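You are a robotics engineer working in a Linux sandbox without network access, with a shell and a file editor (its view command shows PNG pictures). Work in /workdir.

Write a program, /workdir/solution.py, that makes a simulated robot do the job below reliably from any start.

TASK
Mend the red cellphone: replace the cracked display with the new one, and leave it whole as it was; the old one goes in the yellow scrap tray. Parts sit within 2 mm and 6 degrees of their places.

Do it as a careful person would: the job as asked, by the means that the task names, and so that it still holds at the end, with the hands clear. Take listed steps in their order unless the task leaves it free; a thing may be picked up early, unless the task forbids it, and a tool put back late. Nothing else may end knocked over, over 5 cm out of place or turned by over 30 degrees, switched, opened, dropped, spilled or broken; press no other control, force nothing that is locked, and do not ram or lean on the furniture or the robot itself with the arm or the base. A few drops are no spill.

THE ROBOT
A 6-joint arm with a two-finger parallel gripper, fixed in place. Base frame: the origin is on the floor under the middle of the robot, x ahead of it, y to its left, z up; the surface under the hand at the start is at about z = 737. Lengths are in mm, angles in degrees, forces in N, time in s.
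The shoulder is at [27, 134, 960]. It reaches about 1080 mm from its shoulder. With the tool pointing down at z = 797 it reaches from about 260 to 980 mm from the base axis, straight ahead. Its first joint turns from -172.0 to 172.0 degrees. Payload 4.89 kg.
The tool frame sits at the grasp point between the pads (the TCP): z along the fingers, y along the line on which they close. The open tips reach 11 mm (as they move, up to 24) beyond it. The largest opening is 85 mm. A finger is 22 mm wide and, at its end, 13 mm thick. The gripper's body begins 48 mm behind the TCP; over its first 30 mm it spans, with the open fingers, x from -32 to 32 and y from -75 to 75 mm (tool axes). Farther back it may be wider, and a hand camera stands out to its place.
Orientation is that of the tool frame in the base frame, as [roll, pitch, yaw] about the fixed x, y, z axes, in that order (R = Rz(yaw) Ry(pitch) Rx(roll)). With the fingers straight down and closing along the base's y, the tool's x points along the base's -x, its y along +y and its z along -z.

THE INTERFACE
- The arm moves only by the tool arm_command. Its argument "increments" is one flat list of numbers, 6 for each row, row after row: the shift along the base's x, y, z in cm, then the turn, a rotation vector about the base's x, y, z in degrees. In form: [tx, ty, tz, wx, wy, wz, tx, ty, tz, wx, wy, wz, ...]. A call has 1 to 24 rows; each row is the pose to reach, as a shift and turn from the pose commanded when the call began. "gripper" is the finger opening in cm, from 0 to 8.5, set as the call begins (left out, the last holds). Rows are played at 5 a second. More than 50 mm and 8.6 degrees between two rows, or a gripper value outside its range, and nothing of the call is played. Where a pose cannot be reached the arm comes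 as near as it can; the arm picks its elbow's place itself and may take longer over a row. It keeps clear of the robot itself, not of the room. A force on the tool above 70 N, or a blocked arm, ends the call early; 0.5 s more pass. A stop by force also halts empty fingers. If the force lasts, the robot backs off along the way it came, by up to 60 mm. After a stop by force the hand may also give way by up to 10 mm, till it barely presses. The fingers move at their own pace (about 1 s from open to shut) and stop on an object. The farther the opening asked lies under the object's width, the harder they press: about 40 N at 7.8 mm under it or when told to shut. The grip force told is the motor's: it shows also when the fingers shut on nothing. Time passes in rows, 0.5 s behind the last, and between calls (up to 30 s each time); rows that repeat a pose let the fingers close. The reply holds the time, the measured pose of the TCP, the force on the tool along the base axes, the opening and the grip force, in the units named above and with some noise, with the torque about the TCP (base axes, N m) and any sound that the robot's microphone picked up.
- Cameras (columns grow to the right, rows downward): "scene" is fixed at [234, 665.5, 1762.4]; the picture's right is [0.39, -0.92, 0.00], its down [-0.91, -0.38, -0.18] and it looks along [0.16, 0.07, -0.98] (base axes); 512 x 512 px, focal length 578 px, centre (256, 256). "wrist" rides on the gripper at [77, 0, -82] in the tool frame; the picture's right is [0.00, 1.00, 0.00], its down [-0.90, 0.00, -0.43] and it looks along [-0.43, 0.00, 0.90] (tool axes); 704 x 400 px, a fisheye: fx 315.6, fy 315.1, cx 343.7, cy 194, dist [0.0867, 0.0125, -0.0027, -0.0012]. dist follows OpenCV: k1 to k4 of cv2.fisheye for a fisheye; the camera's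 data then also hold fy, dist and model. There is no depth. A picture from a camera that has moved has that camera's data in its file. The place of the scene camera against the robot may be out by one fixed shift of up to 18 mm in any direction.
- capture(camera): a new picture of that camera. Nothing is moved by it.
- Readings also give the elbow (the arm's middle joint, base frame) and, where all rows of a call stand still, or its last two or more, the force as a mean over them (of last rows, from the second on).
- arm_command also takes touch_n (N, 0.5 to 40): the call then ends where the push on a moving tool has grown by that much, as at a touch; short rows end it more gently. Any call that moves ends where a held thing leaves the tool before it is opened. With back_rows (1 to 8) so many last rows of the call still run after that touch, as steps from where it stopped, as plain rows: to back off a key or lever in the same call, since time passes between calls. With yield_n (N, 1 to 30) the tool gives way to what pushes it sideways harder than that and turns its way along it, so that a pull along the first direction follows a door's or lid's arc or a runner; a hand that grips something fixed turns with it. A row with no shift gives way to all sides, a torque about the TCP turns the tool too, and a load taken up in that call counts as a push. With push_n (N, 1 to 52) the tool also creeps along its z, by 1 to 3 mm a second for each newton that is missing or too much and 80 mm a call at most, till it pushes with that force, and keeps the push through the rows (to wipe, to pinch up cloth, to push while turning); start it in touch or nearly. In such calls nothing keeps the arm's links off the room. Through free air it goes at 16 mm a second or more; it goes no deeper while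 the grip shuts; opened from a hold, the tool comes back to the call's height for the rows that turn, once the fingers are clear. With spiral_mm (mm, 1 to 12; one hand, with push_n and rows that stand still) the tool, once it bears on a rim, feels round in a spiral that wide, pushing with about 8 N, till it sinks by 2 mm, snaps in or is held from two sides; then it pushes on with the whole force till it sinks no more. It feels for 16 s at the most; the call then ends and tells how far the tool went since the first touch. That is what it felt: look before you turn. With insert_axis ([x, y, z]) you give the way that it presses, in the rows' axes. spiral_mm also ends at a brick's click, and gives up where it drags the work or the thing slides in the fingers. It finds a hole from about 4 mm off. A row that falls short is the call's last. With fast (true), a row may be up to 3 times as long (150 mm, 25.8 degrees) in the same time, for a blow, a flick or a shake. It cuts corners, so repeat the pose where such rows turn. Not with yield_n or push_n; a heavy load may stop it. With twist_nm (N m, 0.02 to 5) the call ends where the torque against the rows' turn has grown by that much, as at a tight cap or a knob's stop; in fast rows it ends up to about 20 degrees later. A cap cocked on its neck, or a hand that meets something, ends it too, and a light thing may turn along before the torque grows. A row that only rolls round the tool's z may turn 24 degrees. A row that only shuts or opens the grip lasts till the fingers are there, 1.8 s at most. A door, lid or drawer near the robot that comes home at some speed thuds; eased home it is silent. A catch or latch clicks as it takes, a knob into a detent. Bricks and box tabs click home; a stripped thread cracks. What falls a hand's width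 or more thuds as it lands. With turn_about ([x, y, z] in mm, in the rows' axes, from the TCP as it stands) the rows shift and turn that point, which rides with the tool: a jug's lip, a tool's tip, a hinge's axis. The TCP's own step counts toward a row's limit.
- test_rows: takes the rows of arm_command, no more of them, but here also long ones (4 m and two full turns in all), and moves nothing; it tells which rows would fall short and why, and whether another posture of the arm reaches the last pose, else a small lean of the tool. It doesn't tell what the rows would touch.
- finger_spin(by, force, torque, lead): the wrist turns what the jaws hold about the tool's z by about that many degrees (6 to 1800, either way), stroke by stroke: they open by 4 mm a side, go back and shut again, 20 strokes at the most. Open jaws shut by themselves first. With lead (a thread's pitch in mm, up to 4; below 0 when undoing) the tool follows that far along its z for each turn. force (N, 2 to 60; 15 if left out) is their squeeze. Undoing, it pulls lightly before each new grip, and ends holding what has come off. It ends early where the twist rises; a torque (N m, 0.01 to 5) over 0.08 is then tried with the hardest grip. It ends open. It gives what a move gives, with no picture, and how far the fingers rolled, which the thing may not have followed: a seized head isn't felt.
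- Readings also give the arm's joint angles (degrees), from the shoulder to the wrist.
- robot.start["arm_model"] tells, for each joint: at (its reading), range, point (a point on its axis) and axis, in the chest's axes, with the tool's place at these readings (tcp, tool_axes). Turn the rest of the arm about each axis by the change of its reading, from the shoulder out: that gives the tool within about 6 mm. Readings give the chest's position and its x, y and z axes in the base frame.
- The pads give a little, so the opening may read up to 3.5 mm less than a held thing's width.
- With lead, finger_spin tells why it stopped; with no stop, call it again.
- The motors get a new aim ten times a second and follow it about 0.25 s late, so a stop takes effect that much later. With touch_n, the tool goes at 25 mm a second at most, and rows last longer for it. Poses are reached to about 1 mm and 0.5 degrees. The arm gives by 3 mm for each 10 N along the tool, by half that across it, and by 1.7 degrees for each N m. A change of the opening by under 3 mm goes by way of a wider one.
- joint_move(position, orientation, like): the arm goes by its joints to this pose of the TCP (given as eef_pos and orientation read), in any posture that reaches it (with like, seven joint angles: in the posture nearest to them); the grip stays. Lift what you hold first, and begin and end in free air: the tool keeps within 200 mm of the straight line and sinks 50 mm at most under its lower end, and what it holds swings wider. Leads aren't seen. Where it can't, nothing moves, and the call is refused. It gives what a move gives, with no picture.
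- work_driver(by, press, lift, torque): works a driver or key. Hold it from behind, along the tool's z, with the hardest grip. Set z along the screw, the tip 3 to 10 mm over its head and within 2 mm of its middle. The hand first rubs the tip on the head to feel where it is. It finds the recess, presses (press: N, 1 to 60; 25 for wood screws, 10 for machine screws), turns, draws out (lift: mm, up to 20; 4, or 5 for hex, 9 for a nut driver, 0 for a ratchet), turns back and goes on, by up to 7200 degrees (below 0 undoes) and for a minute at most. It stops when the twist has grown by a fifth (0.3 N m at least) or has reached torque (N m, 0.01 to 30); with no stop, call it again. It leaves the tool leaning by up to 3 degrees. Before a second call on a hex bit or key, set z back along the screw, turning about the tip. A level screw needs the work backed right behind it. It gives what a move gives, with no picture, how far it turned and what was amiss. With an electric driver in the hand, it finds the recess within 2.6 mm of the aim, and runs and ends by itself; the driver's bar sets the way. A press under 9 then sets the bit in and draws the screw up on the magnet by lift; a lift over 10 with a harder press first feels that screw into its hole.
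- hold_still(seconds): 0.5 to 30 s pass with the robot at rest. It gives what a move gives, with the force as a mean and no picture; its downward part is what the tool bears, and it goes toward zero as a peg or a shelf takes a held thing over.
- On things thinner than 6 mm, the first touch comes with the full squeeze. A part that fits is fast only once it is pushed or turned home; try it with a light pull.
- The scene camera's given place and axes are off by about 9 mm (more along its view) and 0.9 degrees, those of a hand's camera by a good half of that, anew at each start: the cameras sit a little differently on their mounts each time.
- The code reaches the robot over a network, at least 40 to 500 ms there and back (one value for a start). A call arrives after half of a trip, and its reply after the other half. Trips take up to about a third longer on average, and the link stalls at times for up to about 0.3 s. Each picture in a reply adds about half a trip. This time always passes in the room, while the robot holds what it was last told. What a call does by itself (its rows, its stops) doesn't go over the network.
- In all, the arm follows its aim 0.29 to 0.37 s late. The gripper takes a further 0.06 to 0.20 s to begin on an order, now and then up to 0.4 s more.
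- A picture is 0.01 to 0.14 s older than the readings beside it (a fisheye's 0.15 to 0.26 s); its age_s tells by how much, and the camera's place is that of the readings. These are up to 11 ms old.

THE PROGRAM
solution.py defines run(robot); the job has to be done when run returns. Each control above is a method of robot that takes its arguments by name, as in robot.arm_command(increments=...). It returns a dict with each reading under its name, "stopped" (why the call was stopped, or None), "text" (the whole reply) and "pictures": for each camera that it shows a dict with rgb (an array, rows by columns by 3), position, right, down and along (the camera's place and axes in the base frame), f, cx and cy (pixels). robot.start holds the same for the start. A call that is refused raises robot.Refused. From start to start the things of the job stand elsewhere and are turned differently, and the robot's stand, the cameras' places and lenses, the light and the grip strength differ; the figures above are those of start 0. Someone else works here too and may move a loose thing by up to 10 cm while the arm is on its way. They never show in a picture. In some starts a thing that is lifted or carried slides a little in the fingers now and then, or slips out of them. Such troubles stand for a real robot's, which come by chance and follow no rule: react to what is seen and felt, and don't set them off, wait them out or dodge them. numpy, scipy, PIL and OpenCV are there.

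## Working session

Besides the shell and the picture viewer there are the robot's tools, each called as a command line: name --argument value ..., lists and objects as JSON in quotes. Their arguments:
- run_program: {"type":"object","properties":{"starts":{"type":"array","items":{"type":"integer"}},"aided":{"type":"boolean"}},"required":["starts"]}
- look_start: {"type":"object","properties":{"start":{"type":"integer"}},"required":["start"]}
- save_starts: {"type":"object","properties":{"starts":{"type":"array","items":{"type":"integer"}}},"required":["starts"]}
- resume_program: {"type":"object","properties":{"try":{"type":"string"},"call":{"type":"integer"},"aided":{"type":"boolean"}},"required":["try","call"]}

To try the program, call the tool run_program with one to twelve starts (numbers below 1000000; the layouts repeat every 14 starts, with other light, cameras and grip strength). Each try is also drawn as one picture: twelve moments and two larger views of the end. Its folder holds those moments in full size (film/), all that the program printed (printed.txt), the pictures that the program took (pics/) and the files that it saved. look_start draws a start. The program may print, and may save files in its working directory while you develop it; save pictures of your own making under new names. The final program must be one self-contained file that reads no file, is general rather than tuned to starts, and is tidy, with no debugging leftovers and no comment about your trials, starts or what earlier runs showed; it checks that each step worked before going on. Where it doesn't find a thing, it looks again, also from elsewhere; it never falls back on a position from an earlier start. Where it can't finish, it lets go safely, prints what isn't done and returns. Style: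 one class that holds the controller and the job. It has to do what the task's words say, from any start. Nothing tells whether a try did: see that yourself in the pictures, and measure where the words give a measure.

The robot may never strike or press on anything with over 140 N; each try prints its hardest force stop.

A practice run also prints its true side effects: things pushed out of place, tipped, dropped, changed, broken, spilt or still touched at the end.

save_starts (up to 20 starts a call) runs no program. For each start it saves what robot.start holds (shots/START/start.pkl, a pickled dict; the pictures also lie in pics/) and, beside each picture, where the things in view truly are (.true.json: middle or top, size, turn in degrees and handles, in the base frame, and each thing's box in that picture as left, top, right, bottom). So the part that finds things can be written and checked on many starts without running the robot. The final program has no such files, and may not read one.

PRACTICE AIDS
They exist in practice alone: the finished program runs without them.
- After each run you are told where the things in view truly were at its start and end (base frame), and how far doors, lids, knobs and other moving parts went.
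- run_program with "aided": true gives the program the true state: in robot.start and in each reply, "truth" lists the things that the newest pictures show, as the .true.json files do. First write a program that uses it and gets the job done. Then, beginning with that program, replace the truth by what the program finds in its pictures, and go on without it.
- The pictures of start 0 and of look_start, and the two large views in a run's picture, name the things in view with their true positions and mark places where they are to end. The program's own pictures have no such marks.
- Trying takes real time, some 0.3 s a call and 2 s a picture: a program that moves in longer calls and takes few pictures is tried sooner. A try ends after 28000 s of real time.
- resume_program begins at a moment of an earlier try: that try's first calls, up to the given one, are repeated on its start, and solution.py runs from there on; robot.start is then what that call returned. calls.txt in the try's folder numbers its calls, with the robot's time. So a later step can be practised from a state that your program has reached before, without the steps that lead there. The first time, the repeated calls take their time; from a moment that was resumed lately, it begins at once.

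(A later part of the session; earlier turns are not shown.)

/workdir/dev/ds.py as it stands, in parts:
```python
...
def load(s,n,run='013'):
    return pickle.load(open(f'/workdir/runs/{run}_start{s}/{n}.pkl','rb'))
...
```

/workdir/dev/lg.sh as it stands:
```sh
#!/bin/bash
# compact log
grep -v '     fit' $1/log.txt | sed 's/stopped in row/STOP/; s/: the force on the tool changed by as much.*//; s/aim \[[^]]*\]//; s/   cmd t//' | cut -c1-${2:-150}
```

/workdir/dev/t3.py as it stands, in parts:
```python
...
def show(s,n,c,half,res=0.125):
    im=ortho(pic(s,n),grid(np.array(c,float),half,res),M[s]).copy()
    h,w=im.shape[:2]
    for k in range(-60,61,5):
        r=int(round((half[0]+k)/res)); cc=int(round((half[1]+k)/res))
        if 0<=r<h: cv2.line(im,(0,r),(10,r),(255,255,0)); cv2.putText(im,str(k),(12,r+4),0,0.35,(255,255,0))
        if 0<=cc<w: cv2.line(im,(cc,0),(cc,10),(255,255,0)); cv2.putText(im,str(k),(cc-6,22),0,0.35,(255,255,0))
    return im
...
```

```bash
cd /workdir; ls runs; dev/lg.sh runs/015_start0 140 | sed -n 1,130p
```

```text
002_start0
003_start0
004_start0
005_start0
006_start0
007_start0
008_start0
009_start0
010_start0
011_start0
012_start0
013_start0
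013_start1
013_start11
013_start12
013_start13
013_start2
013_start3
013_start4
013_start5
013_start6
013_start7
013_start8
014_start0
015_start0
STEP find the phone 0.0 cpu 0
 3.5 n 13 p [361.9, 661.4, 1049.5] o [179.9, 0.1, -118.8]  F [-0.2, -0.3, -0.5] op 85.1 0.1   
  PIC 1 [('new d', [278.0, 832.0, 743.0], -77.0, 9), ('red f', [350.0, 700.0, 762.0], -90.0, 0), ('crack', [375.0, 700.0, 761.0], -90.0, 0)]
 8.7 n 18 p [331.5, 699.5, 835.7] o [-179.8, 0.4, 0.0]  F [0.32, -0.23, -0.23] op 85.1 0.0   
  PIC 2 [('new d', [278.0, 832.0, 743.0], -77.0, 9), ('displ', [375.0, 700.0, 761.0], -90.0, 0), ('red f', [350.0, 700.0, 762.0], -90.0, 0),
 12.9 n 15 p [349.1, 724.6, 824.6] o [-179.8, 0.1, -89.5]  F [0.27, 0.28, 0.01] op 85.1 0.1   
  PIC 3 [('new d', [278.0, 832.0, 743.0], -77.0, 9), ('displ', [375.0, 700.0, 761.0], -90.0, 0), ('red f', [350.0, 700.0, 762.0], -90.0, 0),
 16.9 n 15 p [373.8, 776.6, 838.5] o [-179.9, -0.2, -180.0]  F [0.02, -0.31, 0.04] op 85.1 0.0   
  PIC 4 [('new d', [278.0, 832.0, 743.0], -77.0, 9), ('displ', [375.0, 700.0, 761.0], -90.0, 0), ('red f', [350.0, 700.0, 762.0], -90.0, 0),
 19.2 n 6 p [374.4, 622.1, 836.3] o [-179.9, -0.2, -180.0]  F [0.16, -0.95, 0.01] op 85.1 0.0   
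  PIC 5 [('new d', [278.0, 832.0, 743.0], -77.0, 9), ('displ', [375.0, 700.0, 761.0], -90.0, 0), ('red f', [350.0, 700.0, 762.0], -90.0, 0),
 21.1 n 4 p [373.3, 700.8, 813.3] o [179.9, 0.0, -179.4]  F [0.37, 0.9, 0.0] op 85.1 0.1   
  PIC 6 [('new d', [278.0, 832.0, 743.0], -77.0, 9), ('displ', [375.0, 700.0, 761.0], -90.0, 0), ('red f', [350.0, 700.0, 762.0], -90.0, 0),
 22.6 n 2 p [350.7, 701.5, 788.5] o [179.8, 0.1, -180.0]  F [-0.3, 0.5, -0.3] op 57.4 0.0   
 23.7 n 2 p [350.0, 701.3, 785.2] o [-179.7, 0.2, -180.0]  F [-0.4, -0.1, -0.9] op 57.4 0.2 T  
 24.8 n 2 p [350.0, 700.2, 786.0] o [179.8, 0.0, -180.0]  F [0.4, 1.1, -0.2] op 57.4 0.1   
 26.7 n 6 p [350.9, 700.9, 770.4] o [179.9, 0.1, -180.0]  F [1.1, 0.8, 3.2] op 57.5 0.5 T  
 28.1 n 18 p [350.3, 700.4, 770.5] o [179.9, 0.0, -180.0]  F [0.6, 0.9, 0.4] op 57.1 0.1 T STOP 4
 PHONE [350.02 700.01 758.88   0.     0.     0.06] vision z 752.02
STEP find the new display, the tray and room to work 28.1 cpu 3
 29.4 n 3 p [350.1, 699.9, 794.8] o [179.8, 0.1, -180.0]  F [-0.3, 0.0, -0.3] op 57.1 0.0   
 31.7 n 8 p [254.0, 697.4, 978.8] o [-179.7, -0.1, -180.0]  F [-0.38, -0.53, 0.54] op 85.3 0.1   
  PIC 7 [('new d', [278.0, 832.0, 743.0], -77.0, 9), ('red f', [350.0, 700.0, 762.0], -90.0, 0), ('crack', [375.0, 700.0, 761.0], -90.0, 0)]
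 33.9 n 7 p [431.1, 698.6, 977.4] o [-179.7, -0.2, -180.0]  F [0.51, 0.0, 0.41] op 85.3 0.0   
  PIC 8 [('new d', [278.0, 832.0, 743.0], -77.0, 9), ('red f', [350.0, 700.0, 762.0], -90.0, 0), ('crack', [375.0, 700.0, 761.0], -90.0, 0)]
 38.3 n 15 p [410.7, 586.7, 853.0] o [179.6, 0.1, -84.8]  F [-0.27, -0.17, -0.05] op 85.3 0.0   
  PIC 9 [('new d', [278.0, 832.0, 743.0], -77.0, 9), ('displ', [375.0, 700.0, 761.0], -90.0, 0), ('red f', [350.0, 700.0, 762.0], -90.0, 0),
 40.0 n 4 p [484.9, 594.8, 849.7] o [-179.9, 0.2, -84.8]  F [0.64, 0.16, -0.07] op 85.3 0.0   
  PIC 10 [('new d', [278.0, 832.0, 743.0], -77.0, 9), ('red f', [350.0, 700.0, 762.0], -90.0, 0), ('crack', [375.0, 700.0, 761.0], -90.0, 0)
 LOC scrap tray [452.2  571.79 734.77   0.11  -0.26  95.39] q1.00
 45.6 n 13 p [291.1, 876.0, 795.7] o [-179.9, -0.4, -161.8]  F [-0.5, 0.36, 0.34] op 85.3 0.1   
  PIC 11 [('new d', [278.0, 832.0, 743.0], -77.0, 9), ('displ', [375.0, 700.0, 761.0], -90.0, 0), ('red f', [350.0, 700.0, 762.0], -90.0, 0)
 48.3 n 4 p [307.2, 803.1, 801.6] o [179.9, 0.2, -166.3]  F [-0.02, -0.68, 0.04] op 85.3 0.0   
  PIC 12 [('new d', [278.0, 832.0, 743.0], -77.0, 9), ('displ', [375.0, 700.0, 761.0], -90.0, 0), ('red f', [350.0, 700.0, 762.0], -90.0, 0)
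 LOC new display [278.39 831.89 740.6   -1.09  -9.56  13.68] q0.99
STEP take the front shell off 48.3 cpu 7
 50.1 n 5 p [370.0, 731.5, 851.4] o [179.9, -0.3, 179.9]  F [0.39, -0.51, 0.16] op 85.3 0.1   
  PIC 13 [('new d', [278.0, 832.0, 743.0], -77.0, 9), ('displ', [375.0, 700.0, 761.0], -90.0, 0), ('red f', [350.0, 700.0, 762.0], -90.0, 0)
 51.8 n 4 p [371.4, 662.9, 852.0] o [-179.8, 0.4, 180.0]  F [0.17, -0.48, -0.42] op 85.3 0.0   
  PIC 14 [('new d', [278.0, 832.0, 743.0], -77.0, 9), ('displ', [375.0, 700.0, 761.0], -90.0, 0), ('red f', [350.0, 700.0, 762.0], -90.0, 0)
 LOC front shell [349.74 699.83 758.74  -0.07   0.22   0.04] q1.00
 PICK front shell
 53.2 n 3 p [349.8, 700.0, 796.1] o [179.9, -0.2, -180.0]  F [1.1, 0.9, -0.4] op 55.2 0.0   
 54.5 n 3 p [349.1, 699.6, 791.1] o [179.9, -0.2, -180.0]  F [-1.4, -0.5, 0.2] op 55.2 0.2 T  
 55.6 n 2 p [349.5, 699.6, 790.3] o [-179.9, 0.3, -179.7]  F [1.2, 0.1, -1.0] op 55.2 0.0   
 57.1 n 4 p [349.7, 699.1, 781.4] o [-179.9, 0.3, -179.7]  F [-1.1, -0.2, -1.0] op 55.2 0.1 T  
 58.2 n 2 p [349.8, 699.0, 781.5] o [179.8, -0.4, 179.8]  F [0.2, 0.7, 0.0] op 55.2 0.1   
 59.3 n 2 p [349.4, 700.1, 781.7] o [-179.9, 0.3, 179.8]  F [0.4, 0.6, 0.6] op 55.2 0.1   
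 60.4 n 2 p [349.6, 700.0, 781.7] o [179.8, -0.4, -179.7]  F [-0.7, -0.1, -0.2] op 55.2 0.1   
 61.5 n 2 p [350.4, 700.2, 780.8] o [-179.9, 0.3, -179.6]  F [0.1, -0.3, -0.2] op 55.2 0.0   
 63.2 n 3 p [350.4, 700.0, 780.9] o [-179.8, 0.3, 179.9]  F [-0.14, -0.56, 0.18] op 48.2 23.5   
 64.9 n 5 p [350.1, 698.7, 795.1] o [-179.8, 0.3, 179.9]  F [0.3, 0.5, -0.3] op 48.2 23.4 T  pop
 PICKED False
 SPOT front shell [308.14 585.97 736.88   0.     0.     0.06]
 67.3 n 8 p [309.4, 586.8, 794.8] o [-179.8, -0.1, -179.6]  F [-0.1, 0.0, 0.1] op 48.2 23.8   
 68.6 n 3 p [308.4, 587.3, 789.5] o [179.8, 0.0, 180.0]  F [-0.4, 0.6, -0.1] op 48.2 23.6 T  
  PIC 15 [('new d', [278.0, 832.0, 743.0], -77.0, 9), ('displ', [375.0, 700.0, 761.0], -90.0, 0), ('red f', [308.0, 587.0, 771.0], -90.0, 1)
  INHAND front shell True [-0.06  0.2   0.01 -0.05  0.2   0.15] [ 0.56  0.2  22.01]
 70.0 n 2 p [308.7, 586.1, 788.6] o [179.8, 0.0, 180.0]  F [-0.3, -0.6, -0.5] op 48.2 23.0   
 72.0 n 7 p [309.8, 586.7, 766.1] o [180.0, 0.5, 179.7]  F [-0.5, 0.7, -0.2] op 48.2 23.3 T  
 74.9 n 18 p [308.2, 585.0, 758.9] o [-180.0, 0.4, 179.6]  F [-0.4, -0.1, 0.2] op 48.2 23.3 T STOP 12
 76.4 n 3 p [309.2, 585.3, 758.8] o [-180.0, 0.4, 179.6]  F [0.12, 0.06, 0.16] op 54.2 0.1   
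 77.9 n 4 p [308.2, 585.9, 772.6] o [-180.0, 0.4, 179.6]  F [-0.5, 0.6, -0.2] op 54.2 0.1   
 79.2 n 3 p [309.5, 586.1, 795.2] o [-180.0, 0.4, 179.6]  F [0.2, 0.5, -0.3] op 54.2 0.0   
 80.7 n 4 p [331.4, 621.3, 825.0] o [-179.8, 0.0, 179.6]  F [-0.18, 0.64, 0.33] op 85.5 0.0   
  PIC 16 [('new d', [278.0, 832.0, 743.0], -77.0, 9), ('displ', [375.0, 700.0, 761.0], -90.0, 0), ('red f', [309.0, 585.0, 740.0], -90.0, 0)
 82.4 n 4 p [331.3, 549.2, 828.8] o [179.9, 0.0, -179.9]  F [0.13, -0.4, 0.14] op 85.5 0.0   
  PIC 17 [('new d', [278.0, 832.0, 743.0], -77.0, 9), ('displ', [375.0, 700.0, 761.0], -90.0, 0), ('red f', [309.0, 585.0, 740.0], -90.0, 0)
 LOC front shell [308.73 585.19 736.31   0.09  -0.08  -0.28] q1.00
STEP take the bezel off 82.4 cpu 8
 84.6 n 7 p [397.0, 735.5, 819.5] o [179.9, 0.0, -179.9]  F [0.23, 0.8, 0.4] op 85.5 0.1   
  PIC 18 [('new d', [278.0, 832.0, 743.0], -77.0, 9), ('displ', [375.0, 700.0, 761.0], -90.0, 0), ('red f', [309.0, 585.0, 740.0], -90.0, 0)
 86.2 n 4 p [398.1, 665.6, 818.2] o [179.9, 0.0, 179.6]  F [-0.07, -0.42, -0.2] op 85.5 0.0   
  PIC 19 [('new d', [278.0, 832.0, 743.0], -77.0, 9), ('displ', [375.0, 700.0, 761.0], -90.0, 0), ('red f', [309.0, 585.0, 740.0], -90.0, 0)
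 LOC bezel [375.04 700.01 758.57  -0.51  -0.08  -0.16] q0.98
 PICK bezel
 87.7 n 3 p [375.5, 701.1, 793.4] o [-179.9, -0.1, 180.0]  F [-0.1, 0.6, -0.7] op 43.5 0.0   
 89.0 n 3 p [375.6, 701.1, 789.3] o [-179.9, -0.1, 180.0]  F [0.5, -0.5, -0.2] op 43.5 0.1 T  
 90.1 n 2 p [376.2, 700.5, 789.3] o [-179.9, -0.1, 180.0]  F [0.0, -0.5, 0.0] op 43.5 0.0   
 91.2 n 2 p [374.9, 700.0, 790.2] o [179.9, 0.4, -179.5]  F [0.0, 0.3, 0.3] op 43.5 0.0   
 94.8 n 16 p [375.2, 699.9, 780.9] o [179.8, 0.4, -179.5]  F [0.5, 0.0, 0.1] op 43.5 1.1 T STOP 16
 96.5 n 3 p [375.4, 700.1, 782.0] o [179.7, 0.4, -179.6]  F [-0.14, -0.33, 1.94] op 38.5 23.4   pop
 98.2 n 5 p [375.7, 700.0, 794.4] o [179.8, 0.4, -179.6]  F [-0.2, -0.1, -1.1] op 38.5 22.6 T  
 PICKED True
 SPOT bezel [375.9  802.04 736.88   0.     0.     0.06]
 100.4 n 7 p [375.9, 801.4, 795.1] o [179.9, -0.3, 179.9]  F [-0.6, 0.7, -0.8] op 38.5 22.8   
 101.7 n 3 p [376.5, 801.7, 791.7] o [-179.8, 0.4, 179.9]  F [0.2, -0.5, -0.6] op 38.5 23.5 T  
  PIC 20 [('new d', [278.0, 832.0, 743.0], -77.0, 9), ('displ', [377.0, 802.0, 771.0], -90.0, 0), ('red f', [309.0, 585.0, 740.0], -90.0, 0)
  INHAND bezel False [0. 0. 0. 0. 0. 0.] [ 0.55  0.   23.11]
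 102.9 n 2 p [376.6, 801.7, 791.7] o [179.9, -0.3, -179.6]  F [-0.2, 0.9, -0.6] op 38.5 23.1   
 105.0 n 7 p [376.6, 802.6, 767.6] o [179.7, 0.2, 179.9]  F [-0.3, 0.4, -0.2] op 38.5 23.3 T  
 107.9 n 18 p [377.7, 802.0, 759.9] o [179.7, 0.1, 179.9]  F [0.3, 0.8, 0.7] op 38.5 22.9 T STOP 12
 109.4 n 3 p [377.6, 802.1, 759.9] o [-179.8, 0.3, 179.9]  F [-0.12, -0.02, -0.06] op 43.8 0.0   
 110.9 n 4 p [375.7, 801.1, 773.6] o [-179.8, 0.4, 179.9]  F [0.5, -0.2, -0.1] op 43.8 0.1   
 112.2 n 3 p [376.5, 802.2, 795.8] o [-179.8, 0.4, 179.9]  F [-0.5, 0.1, -0.2] op 43.8 0.0   
 113.7 n 4 p [397.4, 836.7, 797.1] o [-180.0, -0.3, 179.9]  F [0.38, -0.11, 0.42] op 84.9 0.0   
  PIC 21 [('new d', [278.0, 832.0, 743.0], -77.0, 9), ('displ', [378.0, 802.0, 739.0], -90.0, 0), ('red f', [309.0, 585.0, 740.0], -90.0, 0)
 115.3 n 4 p [396.8, 769.0, 795.3] o [179.9, 0.1, 179.9]  F [0.07, -0.62, -0.26] op 84.9 0.0   
  PIC 22 [('new d', [278.0, 832.0, 743.0], -77.0, 9), ('displ', [378.0, 802.0, 739.0], -90.0, 0), ('red f', [309.0, 585.0, 740.0], -90.0, 0)
 LOC bezel [377.85 802.1  735.9   -0.19   0.02  -0.08] q0.99
STEP put the cracked display in the scrap tray 115.3 cpu 8
 119.2 n 15 p [413.7, 591.0, 848.2] o [180.0, 0.1, -84.7]  F [-0.28, -0.39, 0.2] op 84.9 0.1   
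  PIC 23 [('new d', [278.0, 832.0, 743.0], -77.0, 9), ('displ', [378.0, 802.0, 739.0], -90.0, 0), ('red f', [309.0, 585.0, 740.0], -90.0, 0)
 120.8 n 4 p [482.2, 598.1, 848.7] o [180.0, 0.0, -84.7]  F [0.74, 0.18, 0.2] op 84.9 0.1   
  PIC 24 [('new d', [278.0, 832.0, 743.0], -77.0, 9), ('displ', [378.0, 802.0, 739.0], -90.0, 0), ('red f', [309.0, 585.0, 740.0], -90.0, 0)
 LOC scrap tray [452.23 571.79 734.95  -0.01  -0.09  95.39] q1.00
 124.7 n 15 p [397.2, 736.9, 817.2] o [-180.0, -0.3, -179.7]  F [-0.22, 0.04, -0.12] op 84.9 0.0   
  PIC 25 [('new d', [278.0, 832.0, 743.0], -77.0, 9), ('displ', [378.0, 802.0, 739.0], -90.0, 0), ('red f', [309.0, 585.0, 740.0], -90.0, 0)
 126.3 n 4 p [396.8, 667.7, 817.2] o [179.8, 0.1, 179.8]  F [-0.12, -0.85, -0.21] op 84.9 0.1   
  PIC 26 [('new d', [278.0, 832.0, 743.0], -77.0, 9), ('displ', [378.0, 802.0, 739.0], -90.0, 0), ('red f', [309.0, 585.0, 740.0], -90.0, 0)
 LOC cracked display [374.83 700.14 758.74   0.08   0.16  -0.02] q0.99
 PICK cracked display
 128.4 n 3 p [374.3, 702.9, 793.5] o [-179.9, 0.0, -179.7]  F [-0.4, 0.5, 0.1] op 39.8 0.0   
 129.7 n 3 p [374.3, 701.2, 788.8] o [-179.9, 0.0, 179.8]  F [0.9, 0.6, -0.5] op 39.8 0.1 T  
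 130.8 n 2 p [374.4, 700.1, 788.7] o [-179.9, 0.0, -179.7]  F [0.2, 0.2, -1.0] op 39.8 0.0   
 133.9 n 14 p [374.5, 700.2, 781.6] o [-179.9, 0.0, -179.7]  F [0.9, -0.6, 0.5] op 39.8 0.1 T STOP 12
 135.6 n 3 p [374.4, 700.1, 782.0] o [180.0, 0.1, -179.7]  F [-0.35, -0.25, 2.03] op 34.4 23.0   
 137.3 n 5 p [375.3, 700.8, 795.2] o [-179.9, 0.0, -179.7]  F [0.0, 0.1, -0.4] op 34.4 22.4 T  
 PICKED True
 140.0 n 10 p [473.5, 572.9, 807.5] o [-180.0, 0.2, -174.9]  F [-1.0, 0.4, 0.2] op 34.4 22.4   
  PIC 27 [('new d', [278.0, 832.0, 743.0], -77.0, 9), ('displ', [378.0, 802.0, 739.0], -90.0, 0), ('red f', [309.0, 585.0, 740.0], -90.0, 0)
 141.4 n 3 p [453.4, 571.1, 796.5] o [179.5, 0.0, -174.4]  F [-0.3, 0.0, 0.4] op 34.4 22.9   
 142.5 n 2 p [452.0, 571.7, 794.7] o [-180.0, 0.2, -174.4]  F [-0.8, 0.0, -0.2] op 34.4 22.6   
 144.8 n 8 p [451.7, 571.4, 767.9] o [-180.0, 0.1, -174.9]  F [0.7, 0.1, 0.0] op 34.4 23.3 T  
 146.9 n 18 p [453.1, 571.0, 764.2] o [-180.0, 0.1, -174.9]  F [-0.1, -0.8, 0.5] op 34.4 23.1 T STOP 8
 148.4 n 3 p [452.3, 570.7, 764.0] o [-179.9, -0.2, -174.9]  F [-0.12, 0.14, -0.15] op 39.9 0.1   
 149.9 n 4 p [450.9, 571.3, 778.0] o [-179.9, -0.2, -174.9]  F [-0.1, -0.6, 0.0] op 39.9 0.1   
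 151.0 n 2 p [452.6, 570.1, 795.6] o [-179.9, -0.2, -174.9]  F [-0.1, 0.3, 0.3] op 39.9 0.1   
 154.7 n 15 p [414.9, 590.9, 847.4] o [-179.9, 0.0, -84.7]  F [-0.18, 0.02, 0.33] op 85.1 0.0   
  PIC 28 [('new d', [278.0, 832.0, 743.0], -77.0, 9), ('displ', [378.0, 802.0, 739.0], -90.0, 0), ('red f', [309.0, 585.0, 740.0], -90.0, 0)
```

```bash
cd /workdir; dev/lg.sh runs/015_start0 130 | sed -n 130,330p
```

```text
  PIC 28 [('new d', [278.0, 832.0, 743.0], -77.0, 9), ('displ', [378.0, 802.0, 739.0], -90.0, 0), ('red f', [309.0, 585.0, 740.0],
 156.3 n 4 p [481.2, 597.3, 846.3] o [-179.9, 0.0, -84.8]  F [0.39, 0.3, -0.1] op 85.1 0.1   
  PIC 29 [('new d', [278.0, 832.0, 743.0], -77.0, 9), ('displ', [378.0, 802.0, 739.0], -90.0, 0), ('red f', [309.0, 585.0, 740.0],
 LOC scrap tray [452.15 571.71 735.01   0.12   0.26  95.37] q1.00
 160.2 n 15 p [471.5, 609.0, 799.4] o [-179.9, 0.0, -174.4]  F [0.01, 0.13, -0.01] op 85.1 0.1   
  PIC 30 [('new d', [278.0, 832.0, 743.0], -77.0, 9), ('displ', [378.0, 802.0, 739.0], -90.0, 0), ('red f', [309.0, 585.0, 740.0],
 161.8 n 4 p [474.9, 539.0, 801.1] o [179.7, 0.1, -174.9]  F [-0.12, -1.07, 0.09] op 85.1 0.0   
  PIC 31 [('new d', [278.0, 832.0, 743.0], -77.0, 9), ('displ', [378.0, 802.0, 739.0], -90.0, 0), ('red f', [309.0, 585.0, 740.0],
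 LOC cracked display [453.15 570.9  739.86  -0.44  -0.49   5.09] q1.00
STEP fit the new display 161.8 cpu 9
 165.0 n 12 p [288.9, 872.2, 800.6] o [-179.8, -0.2, -166.3]  F [-0.36, 0.33, 0.53] op 85.1 0.1   
  PIC 32 [('new d', [278.0, 832.0, 743.0], -77.0, 9), ('displ', [378.0, 802.0, 739.0], -90.0, 0), ('red f', [309.0, 585.0, 740.0],
 166.7 n 4 p [307.5, 807.2, 801.1] o [179.6, 0.2, -166.3]  F [0.2, -0.54, -0.07] op 85.1 0.1   
  PIC 33 [('new d', [278.0, 832.0, 743.0], -77.0, 9), ('displ', [378.0, 802.0, 739.0], -90.0, 0), ('red f', [309.0, 585.0, 740.0],
 LOC new display [278.24 831.72 740.64  -1.68  -9.58  13.71] q0.98
 PICK new display
 167.7 n 1 p [307.0, 806.2, 804.7] o [179.6, 0.2, -166.3]  F [0.5, 0.5, 0.1] op 85.1 0.0   
 169.0 n 3 p [271.4, 832.9, 803.6] o [-176.9, 9.3, -165.9]  F [-0.2, 0.2, 0.3] op 42.9 0.0   
 170.1 n 2 p [272.6, 832.2, 804.6] o [-177.0, 9.3, -166.0]  F [-0.5, 0.2, 0.5] op 42.9 0.1   
 172.8 n 10 p [271.8, 832.1, 770.3] o [-177.4, 9.2, -166.0]  F [0.1, 0.3, -0.3] op 42.9 0.1 T  
 173.9 n 2 p [272.6, 832.8, 770.3] o [-176.9, 9.3, -165.9]  F [0.6, -0.8, 0.0] op 42.9 0.0   
 175.0 n 2 p [272.0, 832.3, 769.9] o [-177.4, 9.2, -166.0]  F [0.8, -0.1, -0.4] op 42.9 0.1   
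 176.1 n 2 p [272.4, 831.6, 770.3] o [-177.1, 9.3, -166.4]  F [0.4, 0.5, -0.4] op 42.9 0.0   
 179.0 n 11 p [275.1, 832.1, 761.9] o [-177.1, 9.3, -166.4]  F [0.2, 0.7, 0.2] op 42.9 0.1 T  
 180.7 n 3 p [274.7, 832.4, 762.8] o [-177.4, 9.4, -166.4]  F [-0.62, 1.56, 2.23] op 34.5 22.3   
 182.4 n 5 p [275.4, 830.6, 776.2] o [-177.3, 9.3, -166.4]  F [-0.1, 0.0, -0.7] op 34.5 22.7 T  
 PICKED True
 SPOT new display [275.87 831.93 736.88   0.     0.     0.06]
 183.7 n 3 p [275.4, 831.1, 804.9] o [-177.4, 9.3, -166.4]  F [0.3, -0.1, 0.1] op 34.5 22.6   
 185.4 n 5 p [275.9, 831.8, 795.4] o [-179.4, -0.1, -179.8]  F [-0.1, -1.1, 0.5] op 34.5 22.9   
 186.7 n 3 p [275.7, 831.5, 789.8] o [179.9, 0.2, -179.8]  F [0.0, 0.3, 0.5] op 34.5 23.2 T  
  PIC 34 [('new d', [276.0, 832.0, 770.0], -90.0, 1), ('displ', [378.0, 802.0, 739.0], -90.0, 0), ('red f', [309.0, 585.0, 740.0],
  INHAND new display True [ 0.17  0.17  0.1   0.06 -0.43 -0.08] [ 0.22  0.17 22.34]
 188.1 n 2 p [276.0, 831.5, 789.9] o [179.6, -0.5, -179.8]  F [-0.4, -0.1, -0.7] op 34.5 23.2   
 190.2 n 7 p [275.8, 831.4, 766.1] o [-179.9, -0.3, -179.8]  F [0.1, 0.0, 0.8] op 34.5 23.0 T  
 191.4 n 18 p [275.8, 831.3, 766.1] o [-179.9, -0.3, -179.8]  F [-0.7, 0.0, 1.3] op 34.5 22.8 T STOP 4
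 SPOT new display [245.97 743.9  736.88   0.     0.     0.06]
 192.8 n 3 p [276.3, 830.5, 796.1] o [-179.9, -0.3, -179.8]  F [0.5, -0.3, 0.0] op 34.5 23.1   
 194.9 n 7 p [247.5, 743.4, 796.2] o [-179.7, -0.4, 179.8]  F [0.0, 0.7, -0.1] op 34.5 23.0   
 196.2 n 3 p [246.6, 743.0, 790.3] o [-179.7, -0.4, -179.7]  F [-0.4, -0.5, 0.3] op 34.5 22.3 T  
  PIC 35 [('new d', [246.0, 743.0, 770.0], -90.0, 1), ('red f', [309.0, 585.0, 740.0], -90.0, 0), ('crack', [453.0, 571.0, 742.0],
  INHAND new display True [ 0.19  0.01 -0.23  0.06 -0.14 -0.08] [ 0.03  0.18 22.57]
 197.5 n 2 p [246.3, 743.8, 790.2] o [179.8, -0.6, -179.7]  F [0.3, -0.3, 0.6] op 34.5 22.3   
 199.6 n 7 p [244.9, 743.2, 767.1] o [179.8, -0.6, -179.7]  F [-0.1, -0.1, 0.1] op 34.5 22.9 T  
 202.4 n 18 p [245.9, 743.6, 760.2] o [179.8, -0.6, -179.7]  F [0.7, 0.6, -0.2] op 34.5 23.3 T STOP 11
 204.1 n 3 p [245.9, 743.7, 760.2] o [-179.7, -0.4, -179.7]  F [0.06, -0.08, -0.04] op 39.9 0.1   
 205.6 n 4 p [245.6, 744.5, 774.0] o [-179.7, -0.4, -179.7]  F [-0.4, -0.3, 0.1] op 39.9 0.1   
 206.9 n 3 p [245.8, 744.4, 795.8] o [-179.7, -0.4, -179.7]  F [-0.1, 0.3, -0.5] op 39.9 0.1   
 208.4 n 4 p [266.8, 779.9, 797.5] o [179.9, -0.5, -180.0]  F [-0.01, 0.08, 0.3] op 85.0 0.1   
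  PIC 36 [('new d', [246.0, 744.0, 738.0], -90.0, 0), ('displ', [378.0, 802.0, 739.0], -90.0, 0), ('red f', [309.0, 585.0, 740.0],
 210.0 n 4 p [264.1, 709.1, 797.5] o [-180.0, 0.5, -179.5]  F [-0.03, -0.55, -0.18] op 85.0 0.1   
  PIC 37 [('new d', [246.0, 744.0, 738.0], -90.0, 0), ('displ', [378.0, 802.0, 739.0], -90.0, 0), ('red f', [309.0, 585.0, 740.0],
 LOC new display [245.76 743.86 736.07  -0.3   -0.64   0.39] q1.00
 PICK new display
 212.1 n 3 p [245.6, 744.8, 795.3] o [179.9, -0.2, -179.5]  F [0.1, 0.1, 0.5] op 42.4 0.1   
 214.4 n 8 p [245.4, 743.5, 767.8] o [179.9, -0.2, -179.5]  F [0.5, -0.1, 0.3] op 42.4 0.0 T  
 217.5 n 14 p [246.2, 744.1, 759.1] o [179.9, -0.2, -179.6]  F [0.7, -0.4, 0.3] op 42.4 0.1 T STOP 12
 219.2 n 3 p [246.2, 744.1, 760.1] o [-180.0, -0.1, -179.6]  F [-0.09, -0.42, 2.13] op 34.8 22.5   
 220.9 n 5 p [246.1, 744.6, 772.8] o [-180.0, -0.2, -179.6]  F [0.4, -0.2, 0.2] op 34.8 22.7 T  
 PICKED True
 INSERT new display
 222.2 n 3 p [245.5, 744.3, 795.1] o [-180.0, -0.2, -179.6]  F [-0.4, -0.1, 0.6] op 34.8 23.0   
 224.7 n 9 p [373.2, 700.7, 796.1] o [180.0, -0.1, 179.9]  F [0.5, -0.8, -1.2] op 34.8 22.8   
  PIC 38 [('new d', [373.0, 701.0, 774.0], -90.0, 0), ('displ', [378.0, 802.0, 739.0], -90.0, 0), ('red f', [309.0, 585.0, 740.0],
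  INHAND new display True [-0.52  0.2  -0.13 -0.01 -0.11 -0.02] [ 0.93  0.2  23.35]
 226.2 n 3 p [376.5, 700.0, 791.3] o [179.8, 0.3, 179.9]  F [-0.4, 1.0, 0.5] op 34.8 23.4   
 227.3 n 2 p [375.7, 699.9, 791.2] o [-180.0, -0.1, 179.9]  F [0.1, -0.8, 0.1] op 34.8 23.4   
 228.4 n 2 p [375.6, 699.8, 790.5] o [-179.6, 0.0, -179.6]  F [-0.5, 0.0, 0.0] op 34.8 23.0   
 229.5 n 2 p [376.6, 699.9, 787.6] o [179.9, -0.2, 179.8]  F [0.1, 0.1, 0.4] op 34.8 23.3   
 230.6 n 2 p [376.3, 699.7, 787.5] o [179.7, 0.3, -179.6]  F [0.5, -0.3, -0.3] op 34.8 22.7   
 233.0 n 12 p [375.7, 699.6, 782.4] o [179.7, 0.2, -179.7]  F [-1.7, 0.6, 0.2] op 34.8 23.1 T STOP 9
 234.7 n 3 p [375.7, 699.6, 782.4] o [179.7, 0.2, -179.7]  F [-0.23, 0.15, 0.09] op 39.7 0.1   
 236.2 n 4 p [376.3, 700.3, 796.2] o [179.7, 0.2, -179.7]  F [0.7, -0.1, -1.1] op 39.7 0.1   
 INSERTED True False
 237.7 n 4 p [395.4, 735.4, 817.3] o [-179.5, 0.0, -179.7]  F [-0.12, 0.5, 0.07] op 84.5 0.1   
  PIC 39 [('new d', [375.0, 700.0, 761.0], -90.0, 0), ('displ', [378.0, 802.0, 739.0], -90.0, 0), ('red f', [309.0, 585.0, 740.0],
 239.3 n 4 p [395.5, 666.2, 818.6] o [179.8, -0.2, -179.6]  F [0.08, -0.9, -0.31] op 84.5 0.1   
  PIC 40 [('new d', [375.0, 700.0, 761.0], -90.0, 0), ('displ', [378.0, 802.0, 739.0], -90.0, 0), ('red f', [309.0, 585.0, 740.0],
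 LOC new display [375.43 699.68 757.82  -0.38  -0.92   0.17] q0.98
STEP fit the bezel 239.3 cpu 10
 241.6 n 7 p [397.8, 838.4, 796.5] o [-179.9, 0.2, 179.9]  F [0.26, 0.45, 0.68] op 84.5 0.0   
  PIC 41 [('new d', [375.0, 700.0, 761.0], -90.0, 0), ('displ', [378.0, 802.0, 739.0], -90.0, 0), ('red f', [309.0, 585.0, 740.0],
 243.2 n 4 p [399.1, 769.1, 797.0] o [-180.0, 0.2, 179.9]  F [0.05, -0.34, -0.07] op 84.5 0.0   
  PIC 42 [('new d', [375.0, 700.0, 761.0], -90.0, 0), ('displ', [378.0, 802.0, 739.0], -90.0, 0), ('red f', [309.0, 585.0, 740.0],
 LOC bezel [377.48 802.38 736.36  -0.42   0.22  -0.15] q0.96
 PICK bezel
 244.6 n 3 p [377.4, 803.3, 794.7] o [179.6, 0.0, 179.9]  F [0.4, 0.2, -0.8] op 46.4 0.1   
 246.9 n 8 p [377.1, 803.3, 767.6] o [-179.9, -0.2, 179.5]  F [0.2, 0.1, -0.2] op 46.4 0.1 T  
 248.0 n 2 p [378.2, 803.5, 767.6] o [-179.9, -0.2, 180.0]  F [0.0, -0.5, 0.6] op 46.4 0.1   
 249.1 n 2 p [377.5, 802.4, 767.7] o [179.9, 0.3, 180.0]  F [-0.4, -0.2, -0.3] op 46.4 0.1   
 252.8 n 15 p [377.4, 802.5, 758.8] o [179.9, 0.2, 180.0]  F [-0.6, -1.0, -0.4] op 46.4 0.1 T STOP 15
 254.6 n 3 p [378.0, 802.2, 759.7] o [180.0, 0.2, 179.6]  F [0.02, -0.36, 2.05] op 38.5 23.5   
 256.3 n 5 p [378.0, 802.1, 772.6] o [-180.0, 0.2, 179.7]  F [0.6, -0.3, -0.4] op 38.5 22.7 T  
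 PICKED True
 INSERT bezel
 257.6 n 3 p [378.0, 803.6, 793.6] o [-180.0, 0.2, 179.7]  F [-0.9, 0.3, -0.4] op 38.5 23.5   
 259.7 n 7 p [376.6, 697.6, 794.0] o [-179.6, 0.0, -179.8]  F [1.0, 0.4, 0.0] op 38.5 23.3   
  PIC 43 [('new d', [375.0, 700.0, 761.0], -90.0, 0), ('displ', [376.0, 698.0, 774.0], -90.0, 0), ('red f', [309.0, 585.0, 740.0],
  INHAND bezel True [ 0.93  0.21 -0.59 -0.01 -0.77 -0.05] [-0.33  0.21 23.41]
 261.1 n 3 p [375.0, 700.0, 789.5] o [179.8, -0.1, -179.9]  F [-0.3, -0.7, 0.3] op 38.5 23.2   
 262.3 n 2 p [375.2, 700.0, 786.2] o [179.8, -0.1, -179.9]  F [-0.8, -1.3, 0.0] op 38.5 23.6   
 263.4 n 2 p [375.0, 700.3, 787.4] o [-179.8, 0.1, -179.9]  F [-0.4, 0.0, 0.2] op 38.5 23.7   
 265.4 n 12 p [374.0, 700.7, 784.3] o [-179.7, 0.1, -179.9]  F [1.5, -0.6, 0.2] op 38.5 23.6 T STOP 7
 266.9 n 4 p [374.3, 700.0, 784.3] o [-179.8, 0.1, -179.9]  F [-0.63, 1.25, 2.11] op 38.5 23.3   
 268.4 n 4 p [374.3, 700.0, 784.3] o [-179.8, 0.1, -179.9]  F [-0.77, 1.51, 2.5] op 38.5 23.5   
 269.9 n 4 p [374.3, 700.1, 784.3] o [-179.7, 0.1, -179.9]  F [-0.4, 0.78, 2.84] op 38.5 23.2   
 271.4 n 4 p [374.6, 700.2, 784.3] o [-179.6, 0.1, 180.0]  F [-2.03, -0.65, 3.14] op 38.5 22.9   
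 272.9 n 4 p [375.1, 700.1, 784.1] o [-179.8, 0.1, -179.9]  F [0.04, 0.27, 0.56] op 38.5 23.2   
 274.4 n 4 p [375.0, 700.3, 783.2] o [-179.8, 0.1, -179.9]  F [0.03, 0.18, -0.05] op 38.5 22.7   
 275.9 n 4 p [375.1, 700.3, 783.2] o [-179.8, 0.1, -179.9]  F [-0.03, -0.09, -0.11] op 38.5 22.8   
 277.4 n 4 p [374.5, 699.4, 782.5] o [-179.8, 0.1, -179.9]  F [0.27, 0.92, 0.68] op 38.5 23.5   
 278.9 n 4 p [374.2, 700.0, 781.8] o [-179.8, 0.1, -179.9]  F [0.53, -0.51, 1.12] op 38.5 23.7   
 280.4 n 3 p [374.2, 700.0, 781.8] o [-179.8, 0.1, -179.9]  F [-0.12, 0.02, 0.07] op 43.6 0.0   
 281.9 n 4 p [374.7, 701.3, 795.1] o [-179.8, 0.1, -179.9]  F [-0.4, -0.4, 0.7] op 43.6 0.0   
 INSERTED True False
 283.4 n 4 p [395.9, 733.0, 819.2] o [179.7, -0.1, 179.7]  F [0.09, 0.28, 0.36] op 85.2 0.1   
  PIC 44 [('new d', [375.0, 700.0, 761.0], -90.0, 0), ('displ', [374.0, 700.0, 761.0], -90.0, 0), ('red f', [309.0, 585.0, 740.0],
 285.0 n 4 p [397.2, 665.5, 818.6] o [-179.8, 0.1, -179.8]  F [0.0, -0.54, 0.12] op 85.2 0.0   
  PIC 45 [('new d', [375.0, 700.0, 761.0], -90.0, 0), ('displ', [374.0, 700.0, 761.0], -90.0, 0), ('red f', [309.0, 585.0, 740.0],
 LOC bezel [374.13 700.02 758.61   0.67  -0.17   0.2 ] q0.83
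 PRESS bezel
 287.1 n 3 p [374.4, 699.3, 793.7] o [179.8, 0.3, -179.8]  F [0.0, 0.8, 0.1] op 30.5 0.0   
 288.2 n 2 p [374.0, 700.4, 791.9] o [180.0, -0.2, -179.8]  F [0.0, -0.1, 0.2] op 30.5 0.0 T  
 289.3 n 2 p [376.1, 700.0, 791.6] o [180.0, -0.2, -179.8]  F [0.7, 1.0, -0.7] op 30.5 0.1   
 290.4 n 2 p [374.4, 700.8, 791.7] o [-179.8, 0.3, 179.8]  F [-0.2, -0.6, 0.4] op 30.5 0.0   
 291.5 n 2 p [376.1, 700.1, 790.9] o [179.9, -0.2, -179.8]  F [0.9, 0.3, -0.5] op 30.5 0.2   
 292.6 n 2 p [375.1, 700.0, 791.8] o [179.9, -0.2, -179.8]  F [0.9, -0.7, 0.1] op 30.5 0.0   
 295.3 n 11 p [375.5, 699.0, 786.5] o [180.0, -0.1, -179.8]  F [0.3, -0.6, 1.0] op 30.5 0.3 T STOP 11
 296.8 n 4 p [374.6, 700.0, 795.3] o [179.8, 0.3, 179.7]  F [0.5, -0.7, -0.4] op 30.5 0.0   
 PRESSED True
 298.3 n 4 p [395.1, 735.5, 816.6] o [-179.6, 0.0, -179.8]  F [-0.14, 0.15, 0.68] op 85.0 0.1   
  PIC 46 [('new d', [375.0, 700.0, 761.0], -90.0, 0), ('displ', [375.0, 700.0, 761.0], -90.0, 0), ('red f', [309.0, 585.0, 740.0],
 299.9 n 4 p [396.6, 666.6, 816.3] o [179.9, -0.2, -179.8]  F [-0.02, -0.51, -0.22] op 85.0 0.0   
  PIC 47 [('new d', [375.0, 700.0, 761.0], -90.0, 0), ('displ', [375.0, 700.0, 761.0], -90.0, 0), ('red f', [309.0, 585.0, 740.0],
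 LOC bezel [375.14 700.11 758.44   0.93  -0.94   0.15] q0.89
STEP fit the front shell 299.9 cpu 11
 301.8 n 5 p [331.4, 619.3, 825.2] o [-179.9, 0.2, 179.8]  F [-0.48, -0.65, 0.08] op 85.0 0.1   
  PIC 48 [('new d', [375.0, 700.0, 761.0], -90.0, 0), ('displ', [375.0, 700.0, 761.0], -90.0, 0), ('red f', [309.0, 585.0, 740.0],
 303.4 n 4 p [331.5, 547.1, 826.3] o [-179.9, 0.2, 179.8]  F [0.1, -0.85, 0.29] op 85.0 0.0   
  PIC 49 [('new d', [375.0, 700.0, 761.0], -90.0, 0), ('displ', [375.0, 700.0, 761.0], -90.0, 0), ('red f', [309.0, 585.0, 740.0],
 LOC front shell [308.89 584.97 736.04  -0.25   0.02  -0.25] q1.00
 PICK front shell
 304.8 n 3 p [308.1, 582.9, 793.2] o [179.7, 0.0, 179.8]  F [0.4, -0.1, 1.0] op 55.4 0.1   
 305.9 n 2 p [308.9, 584.3, 794.4] o [179.8, -0.5, 179.8]  F [0.2, 0.8, 0.3] op 55.4 0.0   
 308.2 n 8 p [308.5, 585.2, 768.2] o [-179.9, 0.1, 179.8]  F [-0.3, 0.0, 0.4] op 55.4 0.0 T  
 310.6 n 18 p [308.2, 585.6, 762.5] o [-179.9, 0.1, 179.8]  F [-0.2, -0.6, 0.0] op 55.4 0.0 T STOP 9
 312.1 n 4 p [309.5, 585.1, 771.2] o [-179.9, 0.1, 179.8]  F [-0.2, -0.6, -0.3] op 55.4 0.0   
 313.4 n 3 p [308.4, 585.3, 795.2] o [-179.9, 0.1, 179.8]  F [-0.2, 0.6, -0.1] op 55.4 0.1   
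 314.5 n 2 p [288.9, 585.4, 793.6] o [-179.9, 0.1, 179.8]  F [0.7, 0.1, -0.7] op 55.4 0.0   
 316.8 n 8 p [290.7, 585.2, 768.5] o [-179.9, 0.1, 179.8]  F [-0.6, 0.2, -0.8] op 55.4 0.1 T  
 319.4 n 18 p [290.8, 585.1, 762.6] o [-179.9, 0.1, 179.8]  F [0.1, -0.3, 0.9] op 55.4 0.0 T STOP 10
 320.9 n 4 p [289.1, 585.2, 771.3] o [-179.9, 0.1, 179.3]  F [-0.5, 0.9, 0.6] op 55.4 0.0   
 322.2 n 3 p [290.2, 584.5, 794.2] o [-179.9, 0.1, 179.3]  F [0.8, 0.1, 0.1] op 55.4 0.0   
 323.3 n 2 p [327.7, 584.8, 792.6] o [179.6, -0.1, 179.8]  F [0.3, -0.1, -0.2] op 55.4 0.1   
 324.4 n 2 p [327.1, 585.1, 793.6] o [-179.7, -0.4, 179.8]  F [-0.3, 0.3, 0.6] op 55.4 0.1   
 326.7 n 8 p [327.6, 585.1, 768.4] o [-179.9, 0.1, 179.8]  F [0.0, -0.3, 0.0] op 55.4 0.1 T  
 329.6 n 18 p [327.0, 584.9, 762.5] o [180.0, 0.1, 179.8]  F [-0.3, 0.2, 1.3] op 55.4 0.5 T STOP 12
 331.1 n 4 p [327.5, 584.9, 771.2] o [-179.9, 0.1, 179.8]  F [0.7, 0.2, 0.0] op 55.4 0.1   
 332.4 n 3 p [326.3, 585.1, 795.5] o [180.0, 0.1, 179.8]  F [0.5, 0.1, 0.1] op 55.4 0.0   
 333.7 n 3 p [272.2, 586.4, 795.8] o [-179.9, 0.1, 179.8]  F [-0.2, 0.2, -0.2] op 55.4 0.0   
 336.0 n 8 p [271.7, 585.4, 768.5] o [179.6, -0.1, 179.8]  F [0.9, -0.7, -0.5] op 55.4 0.0 T  
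 338.7 n 18 p [270.7, 584.9, 762.3] o [179.6, -0.1, 179.8]  F [0.2, 0.0, 0.7] op 55.4 0.1 T STOP 10
 340.2 n 4 p [272.5, 584.9, 770.6] o [-179.9, 0.1, 179.8]  F [0.4, 0.9, 1.1] op 55.4 0.0   
 341.5 n 3 p [272.2, 584.9, 794.9] o [-179.9, 0.1, 179.8]  F [-0.8, -0.5, 0.7] op 55.4 0.0   
 342.8 n 3 p [347.4, 582.4, 795.7] o [-179.9, 0.0, 179.8]  F [0.7, -0.2, 0.4] op 55.4 0.0   
 343.9 n 2 p [346.5, 584.4, 795.9] o [-179.9, 0.1, 179.8]  F [-0.5, 0.0, -0.3] op 55.4 0.1   
 346.2 n 8 p [347.9, 585.3, 768.7] o [179.8, -0.1, 179.4]  F [0.8, -0.6, -0.3] op 55.4 0.0 T  
 347.3 n 2 p [346.9, 584.8, 767.6] o [179.8, -0.1, 179.9]  F [0.1, -0.5, -0.6] op 55.4 0.1   
 351.1 n 18 p [346.5, 584.6, 757.0] o [179.9, -0.1, 179.9]  F [-0.1, 0.0, 0.9] op 55.4 0.5 T STOP 16
 352.8 n 3 p [346.3, 584.4, 759.0] o [180.0, 0.0, 179.8]  F [0.12, -2.13, 4.3] op 42.4 0.8   
 354.9 n 3 p [346.3, 584.4, 759.0] o [180.0, -0.1, 179.8]  F [0.12, -0.02, 0.16] op 55.6 0.1   
 356.4 n 4 p [346.7, 585.2, 796.8] o [180.0, 0.0, 179.8]  F [-0.1, 0.2, -0.7] op 55.6 0.1   
 357.9 n 4 p [332.2, 617.6, 828.6] o [180.0, -0.1, 179.8]  F [-0.2, 0.27, -0.03] op 85.4 0.0   
  PIC 50 [('new d', [375.0, 700.0, 761.0], -90.0, 0), ('displ', [375.0, 700.0, 761.0], -90.0, 0), ('red f', [268.0, 621.0, 740.0],
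 361.1 n 4 p [291.1, 584.0, 827.4] o [180.0, -0.1, -178.6]  F [-0.09, -0.09, -0.01] op 85.4 0.0   
  PIC 51 [('new d', [375.0, 700.0, 761.0], -90.0, 0), ('displ', [375.0, 700.0, 761.0], -90.0, 0), ('red f', [268.0, 621.0, 740.0],
 LOC front shell [268.34 621.43 735.75   0.9   -0.11   1.74] q1.00
 PICK front shell
 362.6 n 3 p [249.9, 618.2, 794.2] o [180.0, -0.1, -178.1]  F [0.2, -0.1, 0.8] op 55.0 0.0   
 363.7 n 2 p [249.1, 620.1, 795.3] o [180.0, -0.1, -178.1]  F [0.6, -0.3, 0.1] op 55.0 0.0   
 366.0 n 8 p [248.7, 621.8, 769.0] o [179.8, 0.4, -178.1]  F [-0.2, -0.1, -0.5] op 55.0 0.0 T  
 367.1 n 2 p [250.4, 620.2, 768.9] o [-180.0, -0.1, -178.6]  F [0.2, 0.4, -1.0] op 55.0 0.1   
 371.4 n 18 p [249.7, 621.0, 757.0] o [-180.0, -0.1, -178.6]  F [-0.4, 0.6, 0.0] op 55.0 0.2 T STOP 18
 373.1 n 3 p [249.7, 620.9, 758.3] o [-180.0, 0.0, -178.6]  F [-0.85, 1.03, 3.22] op 48.0 22.3   
 374.8 n 5 p [249.7, 622.2, 771.1] o [-179.8, 0.1, -178.6]  F [-0.1, -0.5, -0.6] op 48.0 22.8 T  
 PICKED True
 INSERT front shell
 376.1 n 3 p [248.8, 620.6, 794.1] o [-179.8, 0.1, -178.6]  F [0.4, -0.4, -0.4] op 48.0 22.9   
 378.4 n 8 p [330.5, 701.2, 795.8] o [-180.0, -0.2, -179.5]  F [0.2, -0.3, 0.2] op 48.0 23.0   
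 379.5 n 2 p [330.4, 701.3, 794.9] o [180.0, -0.2, -180.0]  F [0.0, -1.0, 0.3] op 48.0 23.2 T  
  PIC 52 [('new d', [375.0, 700.0, 761.0], -90.0, 0), ('displ', [375.0, 700.0, 761.0], -90.0, 0), ('red f', [349.0, 701.0, 772.0],
  INHAND front shell True [-0.55  0.22 -4.16  0.04  6.19 -0.01] [-18.1    0.22  25.58]
 INSERTED False False
 SPOT front shell [304.14 591.96 736.88   0.     0.     0.06]
 380.6 n 1 p [330.5, 700.9, 800.8] o [180.0, -0.2, -180.0]  F [0.5, -0.3, 0.5] op 48.0 23.1   
 382.9 n 8 p [282.7, 593.1, 800.2] o [-179.7, 6.3, -179.9]  F [-0.4, 0.2, -0.2] op 48.0 22.3   
 384.4 n 4 p [282.5, 592.7, 789.9] o [179.6, 6.5, 180.0]  F [0.1, -0.1, -1.2] op 48.0 23.0 T  
  PIC 53 [('new d', [375.0, 700.0, 761.0], -90.0, 0), ('displ', [375.0, 700.0, 761.0], -90.0, 0), ('red f', [304.0, 593.0, 770.0],
  INHAND front shell True [ 0.29 -0.01 -0.22  0.06 -0.24 -0.04] [-18.36   0.22  25.83]
 385.7 n 2 p [283.1, 591.9, 790.9] o [-179.5, 5.8, -179.9]  F [-1.5, -1.0, -0.1] op 48.0 23.0   
 387.8 n 7 p [282.6, 592.0, 767.2] o [179.8, 6.0, 180.0]  F [0.0, 0.0, -0.5] op 48.0 23.4 T  
```

```bash
cd /workdir; cat > solution.py <<'EOF'
import numpy as np
def run(robot):
    def c(rows,**k):
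        r=robot.arm_command(increments=list(np.ravel(rows).astype(float)),**k); return r
    r=c([[0,4*i,-1.5*i,0,0,0] for i in range(1,12)]); print(r['eef_pos'],r['orientation'])
    for name,ax in (('y',4),('z',5)):
        for s,n in ((0.1,10),(-0.1,10),(0.3,3),(-0.3,3)):
            out=[]
            for i in range(n):
                row=[0]*6; row[ax]=s
                r=c([row,row]); out.append(r['orientation'])
            print(name,s,out)
    out=[]
    for i in range(6):
        r=c([[0.1*(-1)**i,0,0,0,0.3*(-1)**i,0]]*2); out.append(r['orientation'])
    print('alt',out)
EOF
```

```text
(no output)
```

run_program --starts '[0]' --aided true

```text
start 0: the program ran to its end; ended at 67 s after 59 calls; force stops 0; side effects: none; picture: runs/016_start0/film.png
truly, at the start (base frame, mm): keypad middle [323.0, 700.0, 762.0], turned -90.0 degrees; new display middle [278.0, 832.0, 743.0], turned -77.0 degrees; cellphone body middle [350.0, 700.0, 756.0], turned -90.0 degrees; display bezel middle [375.0, 700.0, 761.0], turned -90.0 degrees; red front shell middle [350.0, 700.0, 762.0], turned -90.0 degrees; cracked display middle [375.0, 700.0, 761.0], turned -90.0 degrees; scrap top [452.0, 572.0, 741.0], turned -85.0 degrees; orange cloth middle [349.0, 309.0, 749.0]; yellow neck ring middle [552.0, 193.0, 740.0], turned -90.0 degrees; mist pump middle [555.0, 115.0, 749.0], turned 174.0 degrees; pink cloth middle [534.0, 363.0, 752.0]; purple bottle middle [552.0, 25.0, 787.0], turned -90.0 degrees; leaflet middle [724.0, 25.0, 868.0], turned -90.0 degrees
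truly, at the end (base frame, mm): keypad middle [323.0, 700.0, 762.0], turned -90.0 degrees; new display middle [278.0, 832.0, 743.0], turned -77.0 degrees; cellphone body middle [350.0, 700.0, 756.0], turned -90.0 degrees; display bezel middle [375.0, 700.0, 761.0], turned -90.0 degrees; red front shell middle [350.0, 700.0, 762.0], turned -90.0 degrees; cracked display middle [375.0, 700.0, 761.0], turned -90.0 degrees; scrap top [452.0, 572.0, 741.0], turned -85.0 degrees; yellow scrap tray middle [452.0, 572.0, 749.0], turned -85.0 degrees; pink cloth middle [534.0, 363.0, 752.0]; leaflet middle [765.0, 693.0, 868.0], turned -91.0 degrees; orange cloth middle [349.0, 309.0, 749.0]
[393.7, 660.3, 865.7] [-179.9, 0.0, -180.0]
y 0.1 [[180.0, 0.0, -180.0], [180.0, 0.0, -180.0], [180.0, 0.0, -180.0], [-179.8, -0.5, 180.0], [-179.8, -0.5, 180.0], [-179.8, -0.5, 180.0], [-179.8, -0.5, 180.0], [-179.8, -0.5, 180.0], [180.0, -0.9, 180.0], [180.0, -0.9, 180.0]]
y -0.1 [[180.0, -0.9, 180.0], [180.0, -0.9, 180.0], [180.0, -0.9, 180.0], [180.0, -0.9, 180.0], [179.8, -0.4, 180.0], [179.8, -0.4, 180.0], [179.8, -0.4, 180.0], [179.8, -0.4, 180.0], [179.8, -0.4, 180.0], [180.0, 0.0, -180.0]]
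y 0.3 [[180.0, 0.0, -180.0], [-179.8, -0.5, 180.0], [180.0, -0.9, -180.0]]
y -0.3 [[180.0, -0.9, -180.0], [179.8, -0.4, -180.0], [-180.0, 0.0, 180.0]]
z 0.1 [[-180.0, 0.0, 180.0], [-180.0, 0.0, 180.0], [-180.0, 0.0, 180.0], [-180.0, 0.0, -179.5], [-180.0, 0.0, -179.5], [-180.0, 0.0, -179.5], [-180.0, 0.0, -179.5], [-180.0, 0.0, -179.5], [-180.0, 0.0, -179.0], [-180.0, 0.0, -179.0]]
z -0.1 [[-180.0, 0.0, -179.0], [-180.0, 0.0, -179.0], [-180.0, 0.0, -179.0], [-180.0, 0.0, -179.5], [-180.0, 0.0, -179.5], [-180.0, 0.0, -179.5], [-180.0, 0.0, -179.5], [-180.0, 0.0, -179.5], [180.0, 0.0, -180.0], [180.0, 0.0, -180.0]]
z 0.3 [[180.0, 0.0, -180.0], [180.0, 0.0, -179.5], [-180.0, 0.0, -179.0]]
z -0.3 [[-180.0, 0.0, -179.5], [-180.0, 0.0, -179.5], [-180.0, 0.0, 180.0]]
alt [[-180.0, 0.0, 180.0], [-180.0, 0.0, 180.0], [-180.0, 0.0, 180.0], [-180.0, 0.0, 180.0], [-180.0, 0.0, 180.0], [-180.0, 0.0, 180.0]]
```

```bash
cd /workdir; cat > dev/show.py <<'EOF'
import sys,pickle,numpy as np,cv2
run=sys.argv[1]; ids=[int(a) for a in sys.argv[2:]]
ims=[]
for i in ids:
    d=pickle.load(open(f'{run}/v{i:03d}.pkl','rb')); im=np.ascontiguousarray(d['pic']['rgb'][...,::-1]); cv2.putText(im,str(i),(8,24),0,0.8,(0,255,255),2); ims.append(im)
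while len(ims)%2: ims.append(ims[0]*0)
cv2.imwrite('/tmp/show.png',np.vstack([np.hstack(ims[i:i+2]) for i in range(0,len(ims),2)]))
EOF
python dev/show.py runs/015_start0 20 43 21 27
```

```text
(no output)
```

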